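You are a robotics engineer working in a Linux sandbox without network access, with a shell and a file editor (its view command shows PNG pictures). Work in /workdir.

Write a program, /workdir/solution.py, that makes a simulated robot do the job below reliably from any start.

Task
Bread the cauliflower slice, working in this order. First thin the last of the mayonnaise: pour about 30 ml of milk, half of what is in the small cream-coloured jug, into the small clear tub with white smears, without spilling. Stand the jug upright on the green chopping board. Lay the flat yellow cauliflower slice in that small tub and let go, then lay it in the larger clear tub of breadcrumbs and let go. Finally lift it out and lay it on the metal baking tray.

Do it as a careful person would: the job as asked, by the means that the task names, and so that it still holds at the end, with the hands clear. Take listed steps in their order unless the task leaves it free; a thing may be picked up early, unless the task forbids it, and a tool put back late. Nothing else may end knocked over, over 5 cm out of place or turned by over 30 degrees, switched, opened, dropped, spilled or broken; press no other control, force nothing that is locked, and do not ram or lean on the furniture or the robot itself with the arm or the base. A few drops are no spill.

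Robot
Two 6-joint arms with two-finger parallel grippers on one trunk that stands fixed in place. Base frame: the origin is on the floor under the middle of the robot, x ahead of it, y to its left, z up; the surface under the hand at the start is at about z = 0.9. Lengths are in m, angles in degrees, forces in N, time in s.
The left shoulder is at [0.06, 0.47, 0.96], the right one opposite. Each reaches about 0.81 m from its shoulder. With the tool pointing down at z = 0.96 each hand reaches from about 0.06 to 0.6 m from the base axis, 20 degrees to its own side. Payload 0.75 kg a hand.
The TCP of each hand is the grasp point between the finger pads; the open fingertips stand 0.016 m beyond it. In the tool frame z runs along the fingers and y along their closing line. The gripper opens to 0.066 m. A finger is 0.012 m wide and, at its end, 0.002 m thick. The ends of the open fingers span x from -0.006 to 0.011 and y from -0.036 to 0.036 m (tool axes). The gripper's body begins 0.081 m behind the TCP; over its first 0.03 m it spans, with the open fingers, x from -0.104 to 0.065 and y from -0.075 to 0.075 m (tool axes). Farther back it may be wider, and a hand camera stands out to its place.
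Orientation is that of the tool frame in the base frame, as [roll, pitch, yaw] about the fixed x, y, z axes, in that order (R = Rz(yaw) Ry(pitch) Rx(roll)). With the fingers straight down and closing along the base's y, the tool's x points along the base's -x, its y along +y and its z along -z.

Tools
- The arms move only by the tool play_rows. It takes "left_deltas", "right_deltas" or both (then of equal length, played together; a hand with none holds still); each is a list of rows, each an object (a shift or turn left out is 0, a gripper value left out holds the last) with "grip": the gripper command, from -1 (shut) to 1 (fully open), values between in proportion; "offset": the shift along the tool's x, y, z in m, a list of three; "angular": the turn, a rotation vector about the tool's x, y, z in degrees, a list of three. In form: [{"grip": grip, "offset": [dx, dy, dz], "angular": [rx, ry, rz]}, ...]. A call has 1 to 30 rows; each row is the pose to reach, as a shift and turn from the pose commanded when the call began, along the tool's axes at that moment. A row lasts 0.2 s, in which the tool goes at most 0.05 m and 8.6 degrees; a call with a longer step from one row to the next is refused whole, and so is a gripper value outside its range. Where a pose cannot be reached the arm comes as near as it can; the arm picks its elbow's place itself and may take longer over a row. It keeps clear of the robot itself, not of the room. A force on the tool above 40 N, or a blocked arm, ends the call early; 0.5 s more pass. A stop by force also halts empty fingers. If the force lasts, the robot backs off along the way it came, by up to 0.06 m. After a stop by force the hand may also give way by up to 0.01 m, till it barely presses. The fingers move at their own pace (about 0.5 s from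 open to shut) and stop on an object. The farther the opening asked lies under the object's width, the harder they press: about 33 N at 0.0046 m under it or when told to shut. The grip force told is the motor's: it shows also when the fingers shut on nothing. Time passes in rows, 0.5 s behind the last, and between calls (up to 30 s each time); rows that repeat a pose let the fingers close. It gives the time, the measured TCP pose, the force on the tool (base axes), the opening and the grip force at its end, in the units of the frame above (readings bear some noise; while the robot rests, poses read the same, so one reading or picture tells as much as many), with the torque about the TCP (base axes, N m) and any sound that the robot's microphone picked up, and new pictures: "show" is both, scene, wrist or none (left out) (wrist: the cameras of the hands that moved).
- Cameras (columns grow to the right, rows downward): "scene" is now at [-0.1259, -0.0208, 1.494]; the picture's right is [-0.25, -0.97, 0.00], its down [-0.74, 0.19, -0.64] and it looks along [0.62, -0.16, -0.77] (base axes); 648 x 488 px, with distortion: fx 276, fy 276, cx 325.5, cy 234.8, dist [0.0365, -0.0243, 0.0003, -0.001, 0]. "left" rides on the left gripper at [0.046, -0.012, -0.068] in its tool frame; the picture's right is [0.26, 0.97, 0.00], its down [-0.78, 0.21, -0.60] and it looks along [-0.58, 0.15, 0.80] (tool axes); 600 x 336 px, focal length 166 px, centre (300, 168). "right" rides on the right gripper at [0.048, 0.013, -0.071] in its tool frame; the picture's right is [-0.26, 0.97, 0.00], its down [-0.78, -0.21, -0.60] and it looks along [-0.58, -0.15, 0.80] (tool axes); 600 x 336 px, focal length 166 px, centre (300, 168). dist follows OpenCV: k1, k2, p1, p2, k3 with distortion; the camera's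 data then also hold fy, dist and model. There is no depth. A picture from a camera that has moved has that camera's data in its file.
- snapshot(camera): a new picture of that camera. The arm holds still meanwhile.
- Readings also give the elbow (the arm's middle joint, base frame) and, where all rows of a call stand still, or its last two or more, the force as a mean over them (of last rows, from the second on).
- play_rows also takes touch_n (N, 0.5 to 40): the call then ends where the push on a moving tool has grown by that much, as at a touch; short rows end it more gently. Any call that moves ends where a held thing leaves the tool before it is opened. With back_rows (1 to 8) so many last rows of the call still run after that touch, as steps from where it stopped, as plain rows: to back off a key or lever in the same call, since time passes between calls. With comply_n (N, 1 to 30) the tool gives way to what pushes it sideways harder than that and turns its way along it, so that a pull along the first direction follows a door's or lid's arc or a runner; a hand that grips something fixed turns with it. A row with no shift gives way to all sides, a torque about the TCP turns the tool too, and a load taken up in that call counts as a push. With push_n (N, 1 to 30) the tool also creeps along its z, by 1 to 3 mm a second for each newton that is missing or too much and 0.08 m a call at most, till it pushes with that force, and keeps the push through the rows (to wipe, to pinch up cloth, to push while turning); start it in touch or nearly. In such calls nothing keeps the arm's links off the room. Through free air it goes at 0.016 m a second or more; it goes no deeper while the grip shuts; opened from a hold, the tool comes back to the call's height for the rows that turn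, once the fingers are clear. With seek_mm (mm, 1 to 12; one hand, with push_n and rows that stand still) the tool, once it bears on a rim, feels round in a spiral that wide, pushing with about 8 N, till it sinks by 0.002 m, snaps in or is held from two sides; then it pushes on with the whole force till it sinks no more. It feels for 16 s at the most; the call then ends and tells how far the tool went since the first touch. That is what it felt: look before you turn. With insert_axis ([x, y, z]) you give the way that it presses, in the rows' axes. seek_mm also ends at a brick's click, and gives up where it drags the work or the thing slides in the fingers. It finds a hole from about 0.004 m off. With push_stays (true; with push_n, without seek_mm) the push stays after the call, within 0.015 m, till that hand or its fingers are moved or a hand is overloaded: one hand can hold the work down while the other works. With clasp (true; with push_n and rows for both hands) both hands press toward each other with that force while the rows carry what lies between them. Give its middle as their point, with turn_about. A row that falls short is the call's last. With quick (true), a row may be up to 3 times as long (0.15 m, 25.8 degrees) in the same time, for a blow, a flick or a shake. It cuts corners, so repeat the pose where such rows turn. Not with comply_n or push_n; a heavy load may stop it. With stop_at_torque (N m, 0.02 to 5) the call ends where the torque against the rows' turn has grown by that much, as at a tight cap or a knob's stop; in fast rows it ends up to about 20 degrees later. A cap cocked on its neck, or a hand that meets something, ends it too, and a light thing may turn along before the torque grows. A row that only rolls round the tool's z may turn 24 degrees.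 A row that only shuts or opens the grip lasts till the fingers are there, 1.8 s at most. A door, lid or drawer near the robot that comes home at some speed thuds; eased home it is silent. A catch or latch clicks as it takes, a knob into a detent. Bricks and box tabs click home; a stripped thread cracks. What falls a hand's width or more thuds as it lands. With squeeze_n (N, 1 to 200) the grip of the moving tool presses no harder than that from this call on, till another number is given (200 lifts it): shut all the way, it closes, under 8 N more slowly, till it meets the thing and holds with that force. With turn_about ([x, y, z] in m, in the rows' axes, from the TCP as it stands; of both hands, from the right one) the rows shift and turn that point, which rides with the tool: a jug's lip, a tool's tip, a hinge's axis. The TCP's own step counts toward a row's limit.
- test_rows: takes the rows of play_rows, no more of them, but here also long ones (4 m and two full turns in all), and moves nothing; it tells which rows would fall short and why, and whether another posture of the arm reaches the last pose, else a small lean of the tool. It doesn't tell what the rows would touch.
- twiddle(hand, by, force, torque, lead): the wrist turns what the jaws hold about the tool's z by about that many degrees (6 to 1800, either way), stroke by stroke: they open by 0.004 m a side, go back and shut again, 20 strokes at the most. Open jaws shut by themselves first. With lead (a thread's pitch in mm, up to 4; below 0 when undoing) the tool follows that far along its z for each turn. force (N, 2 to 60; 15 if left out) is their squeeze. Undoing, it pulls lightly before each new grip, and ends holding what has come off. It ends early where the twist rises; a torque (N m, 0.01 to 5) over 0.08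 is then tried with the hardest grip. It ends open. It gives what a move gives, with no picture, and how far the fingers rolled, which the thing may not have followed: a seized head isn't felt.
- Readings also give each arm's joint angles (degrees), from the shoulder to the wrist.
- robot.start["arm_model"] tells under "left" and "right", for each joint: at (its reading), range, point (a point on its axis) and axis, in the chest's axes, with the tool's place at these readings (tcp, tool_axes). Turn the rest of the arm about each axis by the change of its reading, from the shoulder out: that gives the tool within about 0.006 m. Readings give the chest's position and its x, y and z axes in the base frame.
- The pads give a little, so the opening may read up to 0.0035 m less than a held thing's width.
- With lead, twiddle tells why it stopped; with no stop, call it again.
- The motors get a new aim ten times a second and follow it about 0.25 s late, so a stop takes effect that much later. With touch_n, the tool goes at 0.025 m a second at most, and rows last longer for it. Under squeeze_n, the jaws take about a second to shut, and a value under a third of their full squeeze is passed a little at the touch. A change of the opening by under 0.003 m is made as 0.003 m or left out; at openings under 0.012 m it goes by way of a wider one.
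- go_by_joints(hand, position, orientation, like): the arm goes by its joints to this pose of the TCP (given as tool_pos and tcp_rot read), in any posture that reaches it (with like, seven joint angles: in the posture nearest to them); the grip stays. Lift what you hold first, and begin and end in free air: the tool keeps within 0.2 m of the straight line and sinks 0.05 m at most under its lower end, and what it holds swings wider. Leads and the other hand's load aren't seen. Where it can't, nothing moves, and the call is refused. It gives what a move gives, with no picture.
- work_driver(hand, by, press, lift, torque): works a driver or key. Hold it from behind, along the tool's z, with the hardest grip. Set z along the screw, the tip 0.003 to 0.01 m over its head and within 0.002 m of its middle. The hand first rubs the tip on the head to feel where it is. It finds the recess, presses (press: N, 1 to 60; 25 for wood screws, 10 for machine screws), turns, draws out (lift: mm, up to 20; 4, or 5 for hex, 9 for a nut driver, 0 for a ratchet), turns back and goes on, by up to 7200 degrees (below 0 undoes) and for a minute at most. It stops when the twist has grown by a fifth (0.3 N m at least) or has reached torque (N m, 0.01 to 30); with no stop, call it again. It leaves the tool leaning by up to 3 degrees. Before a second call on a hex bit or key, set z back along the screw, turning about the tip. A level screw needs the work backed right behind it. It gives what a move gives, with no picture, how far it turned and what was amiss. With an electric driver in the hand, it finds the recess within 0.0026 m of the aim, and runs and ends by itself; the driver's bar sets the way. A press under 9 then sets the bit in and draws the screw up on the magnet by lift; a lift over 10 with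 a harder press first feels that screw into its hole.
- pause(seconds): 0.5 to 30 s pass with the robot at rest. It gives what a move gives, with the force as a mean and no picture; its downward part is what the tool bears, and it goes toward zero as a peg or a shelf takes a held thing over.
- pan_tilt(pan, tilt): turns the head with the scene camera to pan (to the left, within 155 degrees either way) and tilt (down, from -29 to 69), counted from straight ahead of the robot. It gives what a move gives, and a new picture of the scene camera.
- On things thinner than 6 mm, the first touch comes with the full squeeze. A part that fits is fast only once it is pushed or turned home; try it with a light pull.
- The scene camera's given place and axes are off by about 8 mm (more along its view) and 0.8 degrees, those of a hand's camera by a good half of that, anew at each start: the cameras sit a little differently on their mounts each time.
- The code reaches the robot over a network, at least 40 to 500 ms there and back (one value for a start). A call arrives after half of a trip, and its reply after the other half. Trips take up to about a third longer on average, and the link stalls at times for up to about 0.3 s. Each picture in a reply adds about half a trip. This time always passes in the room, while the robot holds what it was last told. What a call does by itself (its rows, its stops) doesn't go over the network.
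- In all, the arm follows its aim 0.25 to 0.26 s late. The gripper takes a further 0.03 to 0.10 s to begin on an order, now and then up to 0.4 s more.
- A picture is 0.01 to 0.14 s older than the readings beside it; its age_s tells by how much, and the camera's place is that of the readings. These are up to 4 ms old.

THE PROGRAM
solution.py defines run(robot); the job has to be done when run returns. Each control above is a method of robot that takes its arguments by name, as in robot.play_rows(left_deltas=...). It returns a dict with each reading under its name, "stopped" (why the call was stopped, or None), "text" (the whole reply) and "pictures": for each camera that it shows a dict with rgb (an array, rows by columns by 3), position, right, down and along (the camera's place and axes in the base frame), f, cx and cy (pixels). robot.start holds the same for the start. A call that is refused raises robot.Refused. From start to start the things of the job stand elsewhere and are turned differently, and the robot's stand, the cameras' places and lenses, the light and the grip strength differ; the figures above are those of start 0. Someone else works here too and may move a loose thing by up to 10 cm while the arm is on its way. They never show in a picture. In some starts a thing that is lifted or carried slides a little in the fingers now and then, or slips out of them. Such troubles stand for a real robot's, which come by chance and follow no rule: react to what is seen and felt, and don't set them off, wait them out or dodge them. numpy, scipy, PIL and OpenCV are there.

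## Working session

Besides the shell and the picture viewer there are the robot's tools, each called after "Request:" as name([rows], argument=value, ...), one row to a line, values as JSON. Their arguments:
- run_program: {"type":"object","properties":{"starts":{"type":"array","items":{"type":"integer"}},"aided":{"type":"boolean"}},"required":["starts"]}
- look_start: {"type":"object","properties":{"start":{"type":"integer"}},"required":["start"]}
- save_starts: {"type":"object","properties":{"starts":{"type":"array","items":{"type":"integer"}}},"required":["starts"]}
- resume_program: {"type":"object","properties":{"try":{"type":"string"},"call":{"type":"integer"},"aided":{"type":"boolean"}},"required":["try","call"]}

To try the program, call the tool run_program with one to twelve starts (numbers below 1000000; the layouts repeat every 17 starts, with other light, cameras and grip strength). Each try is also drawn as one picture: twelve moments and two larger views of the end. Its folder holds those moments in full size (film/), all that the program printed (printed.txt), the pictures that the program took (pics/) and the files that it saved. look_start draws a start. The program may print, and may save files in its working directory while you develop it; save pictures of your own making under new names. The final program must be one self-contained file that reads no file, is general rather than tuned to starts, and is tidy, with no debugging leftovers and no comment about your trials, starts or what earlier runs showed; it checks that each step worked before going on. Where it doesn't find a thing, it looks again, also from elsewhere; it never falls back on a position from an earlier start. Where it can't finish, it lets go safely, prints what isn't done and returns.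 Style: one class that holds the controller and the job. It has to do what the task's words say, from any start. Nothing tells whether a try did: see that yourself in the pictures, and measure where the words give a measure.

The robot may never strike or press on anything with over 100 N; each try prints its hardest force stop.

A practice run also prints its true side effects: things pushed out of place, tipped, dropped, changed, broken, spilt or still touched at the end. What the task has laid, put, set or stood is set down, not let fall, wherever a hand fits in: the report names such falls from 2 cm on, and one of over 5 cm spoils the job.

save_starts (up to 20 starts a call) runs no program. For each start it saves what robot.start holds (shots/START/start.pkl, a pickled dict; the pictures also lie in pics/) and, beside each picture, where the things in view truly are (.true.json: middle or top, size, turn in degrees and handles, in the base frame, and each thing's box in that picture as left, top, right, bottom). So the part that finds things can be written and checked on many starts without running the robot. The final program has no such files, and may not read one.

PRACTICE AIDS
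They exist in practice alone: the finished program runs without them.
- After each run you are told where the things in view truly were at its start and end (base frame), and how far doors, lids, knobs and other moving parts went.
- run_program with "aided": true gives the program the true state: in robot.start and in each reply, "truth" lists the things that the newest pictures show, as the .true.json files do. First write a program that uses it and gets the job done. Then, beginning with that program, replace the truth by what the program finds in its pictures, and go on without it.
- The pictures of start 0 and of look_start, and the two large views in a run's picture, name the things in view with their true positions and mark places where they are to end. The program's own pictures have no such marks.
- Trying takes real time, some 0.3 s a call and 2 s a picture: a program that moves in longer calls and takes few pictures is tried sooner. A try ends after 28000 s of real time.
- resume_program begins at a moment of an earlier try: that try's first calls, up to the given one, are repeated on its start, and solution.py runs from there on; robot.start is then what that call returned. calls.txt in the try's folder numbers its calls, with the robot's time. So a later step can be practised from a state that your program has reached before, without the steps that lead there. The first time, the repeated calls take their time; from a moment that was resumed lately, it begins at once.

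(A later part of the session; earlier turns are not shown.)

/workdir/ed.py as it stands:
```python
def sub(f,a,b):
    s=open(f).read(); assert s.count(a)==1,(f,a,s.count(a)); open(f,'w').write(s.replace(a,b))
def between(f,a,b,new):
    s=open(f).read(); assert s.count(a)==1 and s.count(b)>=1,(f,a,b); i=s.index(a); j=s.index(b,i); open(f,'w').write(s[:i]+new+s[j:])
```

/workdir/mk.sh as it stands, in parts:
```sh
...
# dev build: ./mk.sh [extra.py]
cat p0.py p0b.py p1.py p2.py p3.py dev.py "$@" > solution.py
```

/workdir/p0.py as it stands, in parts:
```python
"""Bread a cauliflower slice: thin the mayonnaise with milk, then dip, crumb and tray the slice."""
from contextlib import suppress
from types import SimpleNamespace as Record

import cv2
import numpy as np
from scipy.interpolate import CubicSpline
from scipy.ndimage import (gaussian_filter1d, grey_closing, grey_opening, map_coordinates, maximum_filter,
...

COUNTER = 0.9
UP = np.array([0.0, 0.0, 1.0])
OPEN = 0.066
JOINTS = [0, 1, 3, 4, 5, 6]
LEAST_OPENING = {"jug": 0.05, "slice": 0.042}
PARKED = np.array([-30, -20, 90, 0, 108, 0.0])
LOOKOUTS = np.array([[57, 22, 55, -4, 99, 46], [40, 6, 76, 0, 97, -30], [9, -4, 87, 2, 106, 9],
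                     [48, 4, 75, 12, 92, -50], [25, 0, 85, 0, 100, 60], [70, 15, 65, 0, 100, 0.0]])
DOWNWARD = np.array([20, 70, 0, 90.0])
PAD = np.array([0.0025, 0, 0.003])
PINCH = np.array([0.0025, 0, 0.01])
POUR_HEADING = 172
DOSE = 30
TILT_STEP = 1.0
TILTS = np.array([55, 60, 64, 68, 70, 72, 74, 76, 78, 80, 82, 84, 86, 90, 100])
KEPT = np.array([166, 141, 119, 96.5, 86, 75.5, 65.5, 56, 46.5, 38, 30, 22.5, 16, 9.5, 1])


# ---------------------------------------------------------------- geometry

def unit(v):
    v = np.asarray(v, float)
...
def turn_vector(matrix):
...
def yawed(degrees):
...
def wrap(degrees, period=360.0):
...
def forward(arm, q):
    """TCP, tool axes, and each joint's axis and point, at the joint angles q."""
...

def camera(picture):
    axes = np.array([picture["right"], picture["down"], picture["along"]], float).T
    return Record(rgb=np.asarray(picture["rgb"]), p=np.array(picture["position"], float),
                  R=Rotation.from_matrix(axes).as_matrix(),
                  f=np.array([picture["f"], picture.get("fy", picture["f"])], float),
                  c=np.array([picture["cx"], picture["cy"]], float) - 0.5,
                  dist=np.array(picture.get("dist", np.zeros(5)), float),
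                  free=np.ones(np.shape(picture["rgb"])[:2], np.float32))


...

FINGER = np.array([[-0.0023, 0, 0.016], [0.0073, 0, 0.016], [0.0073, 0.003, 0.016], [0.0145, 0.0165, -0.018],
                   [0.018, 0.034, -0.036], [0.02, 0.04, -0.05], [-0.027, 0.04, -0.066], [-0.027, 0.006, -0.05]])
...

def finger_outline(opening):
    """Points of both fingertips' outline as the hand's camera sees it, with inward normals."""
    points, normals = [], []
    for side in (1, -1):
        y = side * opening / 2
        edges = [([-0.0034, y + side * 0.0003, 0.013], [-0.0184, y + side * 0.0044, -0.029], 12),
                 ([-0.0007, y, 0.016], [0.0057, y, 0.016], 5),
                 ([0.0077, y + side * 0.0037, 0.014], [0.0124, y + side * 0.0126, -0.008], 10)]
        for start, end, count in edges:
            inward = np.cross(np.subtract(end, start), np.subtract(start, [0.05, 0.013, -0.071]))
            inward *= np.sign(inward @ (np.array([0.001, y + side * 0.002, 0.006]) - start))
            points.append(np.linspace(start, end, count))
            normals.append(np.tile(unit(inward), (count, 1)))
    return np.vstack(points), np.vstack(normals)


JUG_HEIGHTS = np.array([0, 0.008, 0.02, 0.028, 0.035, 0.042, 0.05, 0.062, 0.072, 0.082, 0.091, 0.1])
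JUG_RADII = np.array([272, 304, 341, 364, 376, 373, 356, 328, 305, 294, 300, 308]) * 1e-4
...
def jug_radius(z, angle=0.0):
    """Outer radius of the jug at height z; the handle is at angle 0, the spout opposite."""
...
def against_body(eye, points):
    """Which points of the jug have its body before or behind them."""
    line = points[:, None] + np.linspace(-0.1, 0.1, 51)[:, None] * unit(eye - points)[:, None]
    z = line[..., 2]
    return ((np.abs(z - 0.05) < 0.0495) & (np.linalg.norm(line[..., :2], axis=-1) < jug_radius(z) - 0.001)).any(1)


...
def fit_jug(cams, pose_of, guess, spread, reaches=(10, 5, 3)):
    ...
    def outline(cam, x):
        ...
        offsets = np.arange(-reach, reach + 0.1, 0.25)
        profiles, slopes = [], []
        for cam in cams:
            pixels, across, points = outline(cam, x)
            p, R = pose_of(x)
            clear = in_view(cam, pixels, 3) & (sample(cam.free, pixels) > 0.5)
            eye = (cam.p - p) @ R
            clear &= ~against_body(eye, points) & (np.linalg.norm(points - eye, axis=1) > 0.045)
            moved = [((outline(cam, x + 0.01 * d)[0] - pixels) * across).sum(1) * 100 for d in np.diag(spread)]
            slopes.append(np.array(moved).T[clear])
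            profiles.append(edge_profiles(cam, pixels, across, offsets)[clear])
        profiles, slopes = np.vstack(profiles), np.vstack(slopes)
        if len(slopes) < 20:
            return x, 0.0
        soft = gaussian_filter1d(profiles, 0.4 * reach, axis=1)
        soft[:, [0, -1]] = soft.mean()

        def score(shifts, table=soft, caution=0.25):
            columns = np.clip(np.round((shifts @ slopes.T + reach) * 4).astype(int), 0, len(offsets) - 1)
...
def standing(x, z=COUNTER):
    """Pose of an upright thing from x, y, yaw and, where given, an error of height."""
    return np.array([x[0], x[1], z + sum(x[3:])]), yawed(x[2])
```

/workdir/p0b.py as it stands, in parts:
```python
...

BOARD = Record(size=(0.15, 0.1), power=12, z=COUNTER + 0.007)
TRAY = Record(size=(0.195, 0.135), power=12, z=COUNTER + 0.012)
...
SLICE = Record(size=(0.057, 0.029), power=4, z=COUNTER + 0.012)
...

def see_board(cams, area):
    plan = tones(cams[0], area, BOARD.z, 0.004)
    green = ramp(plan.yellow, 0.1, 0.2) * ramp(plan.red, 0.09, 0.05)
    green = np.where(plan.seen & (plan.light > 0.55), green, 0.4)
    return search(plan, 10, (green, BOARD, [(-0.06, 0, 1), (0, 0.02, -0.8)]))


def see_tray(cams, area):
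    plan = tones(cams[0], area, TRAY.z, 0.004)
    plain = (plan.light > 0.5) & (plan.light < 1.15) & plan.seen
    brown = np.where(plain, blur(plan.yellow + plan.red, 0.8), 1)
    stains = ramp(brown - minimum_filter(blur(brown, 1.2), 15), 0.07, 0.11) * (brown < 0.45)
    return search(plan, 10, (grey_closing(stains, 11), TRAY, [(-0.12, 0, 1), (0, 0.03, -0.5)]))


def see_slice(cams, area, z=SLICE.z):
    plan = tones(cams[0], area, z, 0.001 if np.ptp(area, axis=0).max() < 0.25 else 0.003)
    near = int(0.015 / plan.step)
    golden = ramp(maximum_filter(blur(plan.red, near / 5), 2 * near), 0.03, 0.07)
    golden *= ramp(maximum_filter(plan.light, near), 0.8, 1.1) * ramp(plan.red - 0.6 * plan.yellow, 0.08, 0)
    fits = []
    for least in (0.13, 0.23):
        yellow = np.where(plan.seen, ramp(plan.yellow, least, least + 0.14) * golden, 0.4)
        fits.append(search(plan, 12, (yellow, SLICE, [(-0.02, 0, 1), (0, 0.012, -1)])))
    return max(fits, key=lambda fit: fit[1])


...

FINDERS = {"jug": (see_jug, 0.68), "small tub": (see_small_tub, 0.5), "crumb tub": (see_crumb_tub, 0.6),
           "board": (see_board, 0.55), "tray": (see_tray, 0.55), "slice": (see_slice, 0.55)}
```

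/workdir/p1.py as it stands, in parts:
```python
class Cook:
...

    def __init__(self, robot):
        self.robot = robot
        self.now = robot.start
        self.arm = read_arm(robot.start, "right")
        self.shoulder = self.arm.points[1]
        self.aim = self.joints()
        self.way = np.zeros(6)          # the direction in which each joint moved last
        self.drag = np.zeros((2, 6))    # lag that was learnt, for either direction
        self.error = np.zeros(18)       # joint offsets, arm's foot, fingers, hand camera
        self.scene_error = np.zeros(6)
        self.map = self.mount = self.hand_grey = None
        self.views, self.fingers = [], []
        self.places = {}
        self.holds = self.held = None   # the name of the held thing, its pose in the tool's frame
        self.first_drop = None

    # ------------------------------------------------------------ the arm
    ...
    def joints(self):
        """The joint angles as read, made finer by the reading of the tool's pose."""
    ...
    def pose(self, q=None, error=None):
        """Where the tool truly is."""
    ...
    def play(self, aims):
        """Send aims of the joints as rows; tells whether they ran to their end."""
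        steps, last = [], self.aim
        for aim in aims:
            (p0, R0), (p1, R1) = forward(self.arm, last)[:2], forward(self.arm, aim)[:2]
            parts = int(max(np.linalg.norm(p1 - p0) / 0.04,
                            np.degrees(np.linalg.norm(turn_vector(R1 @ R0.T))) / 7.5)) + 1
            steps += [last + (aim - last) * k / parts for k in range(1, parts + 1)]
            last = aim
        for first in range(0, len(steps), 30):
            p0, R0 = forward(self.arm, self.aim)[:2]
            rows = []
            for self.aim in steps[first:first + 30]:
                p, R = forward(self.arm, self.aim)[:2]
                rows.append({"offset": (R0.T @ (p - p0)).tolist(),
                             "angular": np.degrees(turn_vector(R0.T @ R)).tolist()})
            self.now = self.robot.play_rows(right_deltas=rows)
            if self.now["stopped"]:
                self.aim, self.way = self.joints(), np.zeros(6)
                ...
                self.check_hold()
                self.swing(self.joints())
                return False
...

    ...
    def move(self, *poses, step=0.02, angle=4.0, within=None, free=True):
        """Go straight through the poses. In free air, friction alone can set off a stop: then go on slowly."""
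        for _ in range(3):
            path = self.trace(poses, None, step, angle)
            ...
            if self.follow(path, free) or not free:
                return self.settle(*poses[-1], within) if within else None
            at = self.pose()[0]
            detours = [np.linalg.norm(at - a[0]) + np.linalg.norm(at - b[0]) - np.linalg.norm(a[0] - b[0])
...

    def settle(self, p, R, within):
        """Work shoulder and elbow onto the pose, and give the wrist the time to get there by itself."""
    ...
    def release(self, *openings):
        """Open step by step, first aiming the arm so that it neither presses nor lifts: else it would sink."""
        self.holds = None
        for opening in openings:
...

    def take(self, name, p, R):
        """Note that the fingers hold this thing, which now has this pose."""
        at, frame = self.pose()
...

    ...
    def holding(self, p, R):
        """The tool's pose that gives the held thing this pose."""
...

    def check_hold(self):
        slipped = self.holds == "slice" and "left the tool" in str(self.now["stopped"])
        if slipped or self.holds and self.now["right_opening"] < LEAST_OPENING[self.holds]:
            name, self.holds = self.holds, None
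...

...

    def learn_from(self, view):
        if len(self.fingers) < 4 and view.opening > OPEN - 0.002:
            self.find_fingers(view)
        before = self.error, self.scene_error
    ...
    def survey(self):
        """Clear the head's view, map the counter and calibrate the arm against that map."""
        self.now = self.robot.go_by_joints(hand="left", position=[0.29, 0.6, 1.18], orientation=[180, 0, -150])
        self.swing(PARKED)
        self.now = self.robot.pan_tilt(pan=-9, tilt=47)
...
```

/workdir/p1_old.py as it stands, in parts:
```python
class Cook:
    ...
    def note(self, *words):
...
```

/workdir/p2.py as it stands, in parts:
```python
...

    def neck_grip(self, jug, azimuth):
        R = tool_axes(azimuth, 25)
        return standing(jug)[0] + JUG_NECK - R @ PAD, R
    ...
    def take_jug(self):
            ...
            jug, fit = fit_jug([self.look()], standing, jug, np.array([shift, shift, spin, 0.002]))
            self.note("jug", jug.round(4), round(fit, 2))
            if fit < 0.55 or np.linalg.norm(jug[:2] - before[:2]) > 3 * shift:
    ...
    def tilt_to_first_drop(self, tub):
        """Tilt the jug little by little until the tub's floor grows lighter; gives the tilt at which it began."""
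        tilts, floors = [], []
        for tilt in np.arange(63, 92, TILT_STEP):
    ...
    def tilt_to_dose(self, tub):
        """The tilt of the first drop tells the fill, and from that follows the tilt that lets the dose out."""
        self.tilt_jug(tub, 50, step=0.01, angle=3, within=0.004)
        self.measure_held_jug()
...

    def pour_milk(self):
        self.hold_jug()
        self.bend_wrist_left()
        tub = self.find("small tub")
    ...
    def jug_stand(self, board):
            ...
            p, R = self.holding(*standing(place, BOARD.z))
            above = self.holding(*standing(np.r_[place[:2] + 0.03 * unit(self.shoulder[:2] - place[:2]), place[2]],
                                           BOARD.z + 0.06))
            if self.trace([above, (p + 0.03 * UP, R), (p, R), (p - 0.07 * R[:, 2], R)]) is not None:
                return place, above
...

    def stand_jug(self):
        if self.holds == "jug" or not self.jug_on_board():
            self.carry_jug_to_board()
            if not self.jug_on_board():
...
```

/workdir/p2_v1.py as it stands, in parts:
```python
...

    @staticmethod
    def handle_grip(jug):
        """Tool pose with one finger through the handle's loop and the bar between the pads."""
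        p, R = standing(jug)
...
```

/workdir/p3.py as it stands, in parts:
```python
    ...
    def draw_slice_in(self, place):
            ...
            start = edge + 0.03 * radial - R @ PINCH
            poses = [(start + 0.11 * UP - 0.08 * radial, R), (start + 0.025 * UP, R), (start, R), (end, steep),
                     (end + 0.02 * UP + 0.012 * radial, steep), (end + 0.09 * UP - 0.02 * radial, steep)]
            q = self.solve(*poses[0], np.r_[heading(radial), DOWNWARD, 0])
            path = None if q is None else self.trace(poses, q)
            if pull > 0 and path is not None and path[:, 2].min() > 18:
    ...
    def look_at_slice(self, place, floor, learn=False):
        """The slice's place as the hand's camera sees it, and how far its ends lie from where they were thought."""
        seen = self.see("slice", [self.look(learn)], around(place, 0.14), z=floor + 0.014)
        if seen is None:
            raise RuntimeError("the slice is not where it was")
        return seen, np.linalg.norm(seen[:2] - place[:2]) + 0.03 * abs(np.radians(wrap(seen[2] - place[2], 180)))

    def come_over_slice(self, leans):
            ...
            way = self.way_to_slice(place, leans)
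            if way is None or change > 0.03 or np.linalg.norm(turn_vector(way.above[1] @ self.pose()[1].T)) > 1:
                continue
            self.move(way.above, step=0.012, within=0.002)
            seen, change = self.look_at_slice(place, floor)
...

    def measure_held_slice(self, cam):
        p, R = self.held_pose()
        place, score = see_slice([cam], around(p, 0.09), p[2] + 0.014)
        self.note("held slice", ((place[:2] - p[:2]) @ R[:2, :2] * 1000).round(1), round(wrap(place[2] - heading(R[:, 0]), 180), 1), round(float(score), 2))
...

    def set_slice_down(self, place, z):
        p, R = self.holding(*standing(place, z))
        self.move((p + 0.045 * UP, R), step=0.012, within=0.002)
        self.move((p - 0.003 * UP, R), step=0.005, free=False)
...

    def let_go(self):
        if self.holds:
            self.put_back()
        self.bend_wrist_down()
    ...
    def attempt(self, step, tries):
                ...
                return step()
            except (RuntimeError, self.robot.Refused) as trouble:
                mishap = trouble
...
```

```bash
cd /workdir && cat > tidy1.py <<'EOF'
from ed import sub, between
# ---- p0
between('p0.py', '"""Bread a cauliflower', 'from contextlib', '''"""Bread a cauliflower slice: thin the mayonnaise with milk, then dip, crumb and tray the slice.

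The arm's readings are some degrees off, so arm and cameras are first calibrated against the speckle of
the counter. Things are found by fitting their known shapes to the pictures. A place is (x, y, yaw), a
pose is (position, rotation matrix); lengths are in m and angles in degrees unless noted.
"""
''')
between('p0.py', 'COUNTER = 0.9', '\n\n# ---------------------------------------------------------------- geometry', '''COUNTER = 0.9
UP = np.array([0.0, 0.0, 1.0])

OPEN = 0.066
LEAST_OPENING = {"jug": 0.05, "slice": 0.042}   # below it, the thing is not between the fingers
PAD = np.array([0.0025, 0, 0.003])              # where the jug's neck is held, in the tool's frame
PINCH = np.array([0.0025, 0, 0.01])             # where the slice is held

JOINTS = [0, 1, 3, 4, 5, 6]                     # which of the seven readings are the arm's joints
PARKED = np.array([-30, -20, 90, 0, 108, 0.0])
DOWNWARD = np.array([20, 70, 0, 90.0])          # the four middle joints with the tool pointing down
LOOKOUTS = np.array([[57, 22, 55, -4, 99, 46], [40, 6, 76, 0, 97, -30], [9, -4, 87, 2, 106, 9],
                     [48, 4, 75, 12, 92, -50], [25, 0, 85, 0, 100, 60], [70, 15, 65, 0, 100, 0.0]])

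DOSE = 30                                       # ml
POUR_HEADING = 172                              # the jug's mouth faces the head's camera
TILT_STEP = 1.0
TILTS = np.array([55, 60, 64, 68, 70, 72, 74, 76, 78, 80, 82, 84, 86, 90, 100])
KEPT = np.array([166, 141, 119, 96.5, 86, 75.5, 65.5, 56, 46.5, 38, 30, 22.5, 16, 9.5, 1])  # ml at each tilt
''')
between('p0.py', 'FINGER = np.array', '\n\ndef finger_outline', '''# Corners of one finger and of the gripper's body, in the tool's frame.
FINGER = np.array([[-0.0023, 0, 0.016], [0.0073, 0, 0.016], [0.0073, 0.003, 0.016], [0.0145, 0.0165, -0.018],
                   [0.018, 0.034, -0.036], [0.02, 0.04, -0.05], [-0.027, 0.04, -0.066],
                   [-0.027, 0.006, -0.05]])
HAND = np.array([[-0.104, 0.075, -0.081], [0.065, 0.075, -0.081], [0.02, 0.073, -0.05],
                 [0.015, 0.047, -0.018]])
''')
sub('p0.py', 'JUG_HEIGHTS = np.array', "# The jug's frame has its origin under the middle of the foot and x toward the handle.\nJUG_HEIGHTS = np.array")
sub('p0.py', '''    z = line[..., 2]
    return ((np.abs(z - 0.05) < 0.0495) & (np.linalg.norm(line[..., :2], axis=-1) < jug_radius(z) - 0.001)).any(1)
''', '''    z, radius = line[..., 2], np.linalg.norm(line[..., :2], axis=-1)
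    return ((np.abs(z - 0.05) < 0.0495) & (radius < jug_radius(z) - 0.001)).any(1)
''')
sub('p0.py', '''            moved = [((outline(cam, x + 0.01 * d)[0] - pixels) * across).sum(1) * 100 for d in np.diag(spread)]
            slopes.append(np.array(moved).T[clear])
''', '''            moved = np.array([outline(cam, x + 0.01 * change)[0] - pixels for change in np.diag(spread)])
            slopes.append((moved * across).sum(2).T[clear] * 100)
''')
sub('p0.py', '''    """Pose of an upright thing from x, y, yaw and, where given, an error of height."""
    return np.array([x[0], x[1], z + sum(x[3:])]), yawed(x[2])
''', '''    """Pose of an upright thing from x, y, yaw and, where given, an error of height."""
    return np.array([x[0], x[1], z + sum(x[3:])]), yawed(x[2])
''')
sub('p0.py', 'def camera(picture):\n', 'def camera(picture):\n    """A picture with its camera\'s pose and lens, and a mask of the pixels that may be used."""\n')
# ---- p0b
sub('p0b.py', 'BOARD = Record(', '# Outlines from above, as superellipses: half length and width, power, and the height they lie at.\nBOARD = Record(')
sub('p0b.py', 'def see_board(cams, area):\n', 'def see_board(cams, area):\n    """The board: a green rectangle."""\n')
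sub('p0b.py', 'def see_tray(cams, area):\n', 'def see_tray(cams, area):\n    """The tray: grey like the counter, but with brown stains."""\n')
sub('p0b.py', 'def see_slice(cams, area, z=SLICE.z):\n', 'def see_slice(cams, area, z=SLICE.z):\n    """The slice: yellow with a golden tinge."""\n')
sub('p0b.py', 'FINDERS = {', '# Each thing\'s finder, and the least score at which it is believed.\nFINDERS = {')
# ---- p1
sub('p1.py', '''            for self.aim in steps[first:first + 30]:
                p, R = forward(self.arm, self.aim)[:2]
                rows.append({"offset": (R0.T @ (p - p0)).tolist(),
                             "angular": np.degrees(turn_vector(R0.T @ R)).tolist()})
''', '''            for aim in steps[first:first + 30]:
                p, R = forward(self.arm, aim)[:2]
                rows.append({"offset": (R0.T @ (p - p0)).tolist(),
                             "angular": np.degrees(turn_vector(R0.T @ R)).tolist()})
                self.aim = aim
''')
sub('p1.py', '''        """Go straight through the poses. In free air, friction alone can set off a stop: then go on slowly."""
''', '''        """Go straight through the poses, and settle `within` that distance of the last one.

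        In free air, the joints' friction alone can set off a stop: then the arm goes on more slowly.
        """
''')
sub('p1.py', '''                return self.settle(*poses[-1], within) if within else None
''', '''                if within:
                    self.settle(*poses[-1], within)
                return
''')
sub('p1.py', '''        """Open step by step, first aiming the arm so that it neither presses nor lifts: else it would sink."""
''', '''        """Open step by step, with the arm so aimed that it neither sinks nor rises as it comes free."""
''')
sub('p1.py', '''        self.now = self.robot.go_by_joints(hand="left", position=[0.29, 0.6, 1.18], orientation=[180, 0, -150])
''', '''        self.robot.go_by_joints(hand="left", position=[0.29, 0.6, 1.18], orientation=[180, 0, -150])
''')
sub('p1.py', '''    def learn_from(self, view):
''', '''    def learn_from(self, view):
        """Add a view of the hand's camera to the calibration, if it matches the map of the counter."""
''')
sub('p1.py', '''    def check_hold(self):
''', '''    def check_hold(self):
        """Raise if what the fingers should hold has left them."""
''')
sub('p1.py', '''        self.aim = self.joints()
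        self.way = np.zeros(6)          # the direction in which each joint moved last
        self.drag = np.zeros((2, 6))    # lag that was learnt, for either direction
        self.error = np.zeros(18)       # joint offsets, arm's foot, fingers, hand camera
        self.scene_error = np.zeros(6)
        self.map = self.mount = self.hand_grey = None
        self.views, self.fingers = [], []
        self.places = {}
        self.holds = self.held = None   # the name of the held thing, its pose in the tool's frame
        self.first_drop = None
''', '''        self.aim = self.joints()            # the joint angles last asked for
        self.way = np.zeros(6)              # the direction in which each joint moved last
        self.drag = np.zeros((2, 6))        # lag that was learnt, for either direction
        self.error = np.zeros(18)           # joint offsets, arm's foot, fingers, hand camera
        self.scene_error = np.zeros(6)      # shift and turn of the head's camera
        self.map = None                     # the head's picture of the counter, with the arms aside
        self.mount = None                   # the hand's camera in the tool's frame, as it is told
        self.hand_grey = None               # the counter's colour in that camera
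        self.views, self.fingers = [], []   # what the calibration rests on
        self.places = {}                    # where each thing was seen last
        self.holds = self.held = None       # the name of the held thing, its pose in the tool's frame
        self.first_drop = None              # the jug's tilt at which the milk began to run
''')
# ---- p2
sub('p2.py', '''        """Tilt the jug little by little until the tub's floor grows lighter; gives the tilt at which it began."""
''', '''        """Tilt the jug little by little; gives the tilt at which the tub's floor began to grow lighter."""
''')
sub('p2.py', '''        """The tilt of the first drop tells the fill, and from that follows the tilt that lets the dose out."""
''', '''        """The tilt of the first drop tells the fill, and from it follows the tilt that lets the dose out."""
''')
sub('p2.py', '''            above = self.holding(*standing(np.r_[place[:2] + 0.03 * unit(self.shoulder[:2] - place[:2]), place[2]],
                                           BOARD.z + 0.06))
''', '''            above = p + 0.06 * UP + 0.03 * unit(np.r_[self.shoulder[:2] - place[:2], 0]), R
''')
sub('p2.py', '''    def pour_milk(self):
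''', '''    def pour_milk(self):
        """Pour the dose into the small tub, right the jug, and see that the milk is there."""
''')
sub('p2.py', '''    def stand_jug(self):
''', '''    def stand_jug(self):
        """Stand the jug on the board, and see that it stands there."""
''')
# ---- p3
sub('p3.py', '''            poses = [(start + 0.11 * UP - 0.08 * radial, R), (start + 0.025 * UP, R), (start, R), (end, steep),
                     (end + 0.02 * UP + 0.012 * radial, steep), (end + 0.09 * UP - 0.02 * radial, steep)]
''', '''            poses = [(start + 0.11 * UP - 0.08 * radial, R), (start + 0.025 * UP, R), (start, R),
                     (end, steep), (end + 0.02 * UP + 0.012 * radial, steep),
                     (end + 0.09 * UP - 0.02 * radial, steep)]
''')
sub('p3.py', '''        """The slice's place as the hand's camera sees it, and how far its ends lie from where they were thought."""
''', '''        """The slice's place as the hand's camera sees it, and by how much that differs from `place`."""
''')
sub('p3.py', '''        return seen, np.linalg.norm(seen[:2] - place[:2]) + 0.03 * abs(np.radians(wrap(seen[2] - place[2], 180)))
''', '''        turned = abs(np.radians(wrap(seen[2] - place[2], 180)))
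        return seen, np.linalg.norm(seen[:2] - place[:2]) + 0.03 * turned
''')
sub('p3.py', '''            if way is None or change > 0.03 or np.linalg.norm(turn_vector(way.above[1] @ self.pose()[1].T)) > 1:
                continue
''', '''            if way is None or change > 0.03:
                continue
            if np.linalg.norm(turn_vector(way.above[1] @ self.pose()[1].T)) > 1:
                continue
''')
sub('p3.py', '''    def measure_held_slice(self, cam):
''', '''    def measure_held_slice(self, cam):
        """Find how the slice lies in the fingers."""
''')
sub('p3.py', '''    def set_slice_down(self, place, z):
''', '''    def set_slice_down(self, place, z):
        """Lower the slice till it lies, let go and lift the hand clear."""
''')
sub('p3.py', '''    def let_go(self):
''', '''    def let_go(self):
        """Leave the hand empty and clear of everything."""
''')
EOF
python tidy1.py && cat > fin.py <<'EOF'
"""build the final solution.py: no dev part, no notes"""
import re, ast, sys
s=''.join(open(f'{n}.py').read() for n in ('p0','p0b','p1','p2','p3'))
s='\n'.join(l for l in s.split('\n') if not l.strip().startswith('self.note('))
s=re.sub(r'\n{4,}','\n\n\n',s).rstrip('\n')+'\n'
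assert 'note' not in s.replace('unless noted','').replace('Note that',''), 'note left'
tree=ast.parse(s)
names={n.id for n in ast.walk(tree) if isinstance(n,ast.Name) and isinstance(n.ctx,ast.Load)}|{n.attr for n in ast.walk(tree) if isinstance(n,ast.Attribute) and isinstance(n.ctx,ast.Load)}
for n in ast.walk(tree):
    if isinstance(n,(ast.Import,ast.ImportFrom)):
        for a in n.names:
            if (a.asname or a.name) not in names: print('unused import',a.name)
    if isinstance(n,ast.FunctionDef):
        if n.name not in names and n.name not in('run','__init__'): print('unused def',n.name)
        loc={m.id for m in ast.walk(n) if isinstance(m,ast.Name) and isinstance(m.ctx,ast.Load)}
        for m in ast.walk(n):
            if isinstance(m,ast.Name) and isinstance(m.ctx,ast.Store) and m.id not in loc and m.id!='_': print('unused local',n.name,m.id)
        for a in n.args.args:
            if a.arg not in loc: print('unused arg',n.name,a.arg)
for n in tree.body:
    if isinstance(n,ast.Assign):
        for t in n.targets:
            if t.id not in names: print('unused const',t.id)
for i,l in enumerate(s.split('\n'),1):
    if len(l)>110: print('long',i,len(l))
open(sys.argv[1] if len(sys.argv)>1 else 'solution.py','w').write(s); print(len(s.split('\n')),'lines')
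EOF
python fin.py final_try.py; grep -n "off\b" final_try.py | head; grep -n "def camera" -B3 -A3 final_try.py | head -12; grep -n "finding things" -B4 -A3 final_try.py; grep -n "^class Cook" -B4 final_try.py
```

```text
unused arg neck_grip self
1363 lines
3:The arm's readings are some degrees off, so arm and cameras are first calibrated against the speckle of
95:    """Joint angles near q that give the pose, and how far off it they stay."""
658:        In free air, the joints' friction alone can set off a stop: then the arm goes on more slowly.
900:        """The azimuth that suits the arm best, of those that keep the fingers off spout and handle."""
1164:        """With the open fingers, rake a slice toward the arm that lies too far off for a pinch."""
1230:        off = self.pose()[0] - way.pinch[0]
1231:        if off[2] > 0.007:
1286:        off = self.pose()[0] - p
1287:        if off[2] > 0.014:
107-
108-# ---------------------------------------------------------------- cameras
109-
110:def camera(picture):
111-    """A picture with its camera's pose and lens, and a mask of the pixels that may be used."""
112-    axes = np.array([picture["right"], picture["down"], picture["along"]], float).T
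113-    return Record(rgb=np.asarray(picture["rgb"]), p=np.array(picture["position"], float),
372-    """Pose of an upright thing from x, y, yaw and, where given, an error of height."""
373-    return np.array([x[0], x[1], z + sum(x[3:])]), yawed(x[2])
374-
375-
376:# ---------------------------------------------------------------- finding things
377-
378-# Outlines from above, as superellipses: half length and width, power, and the height they lie at.
379-BOARD = Record(size=(0.15, 0.1), power=12, z=COUNTER + 0.007)
539-FINDERS = {"jug": (see_jug, 0.68), "small tub": (see_small_tub, 0.5), "crumb tub": (see_crumb_tub, 0.6),
540-           "board": (see_board, 0.55), "tray": (see_tray, 0.55), "slice": (see_slice, 0.55)}
541-
542-
543:class Cook:
```

```bash
cd /workdir && cat > tidy2.py <<'EOF'
from ed import sub, between
sub('p2.py','    def neck_grip(self, jug, azimuth):\n','    @staticmethod\n    def neck_grip(jug, azimuth):\n')
sub('p3.py','''        off = self.pose()[0] - way.pinch[0]
        self.note("pinch", (off * 1000).round(1), self.joints().round())
        if off[2] > 0.007:
''','''        self.note("pinch", ((self.pose()[0] - way.pinch[0]) * 1000).round(1), self.joints().round())
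        if self.pose()[0][2] - way.pinch[0][2] > 0.007:
''')
sub('p3.py','''        off = self.pose()[0] - p
        self.note("lay", (off * 1000).round(1), self.joints().round())
        if off[2] > 0.014:
''','''        self.note("lay", ((self.pose()[0] - p) * 1000).round(1), self.joints().round())
        if self.pose()[0][2] - p[2] > 0.014:
''')
sub('p3.py','except (RuntimeError, self.robot.Refused) as trouble:','except (RuntimeError, ValueError, cv2.error, self.robot.Refused) as trouble:')
EOF
python tidy2.py && python fin.py && cp solution.py final_a.py && python -c "import solution; print('ok')" && md5sum solution.py
```

```text
1362 lines
ok
f72bdf15fad43b578371620e472e9627  solution.py
```

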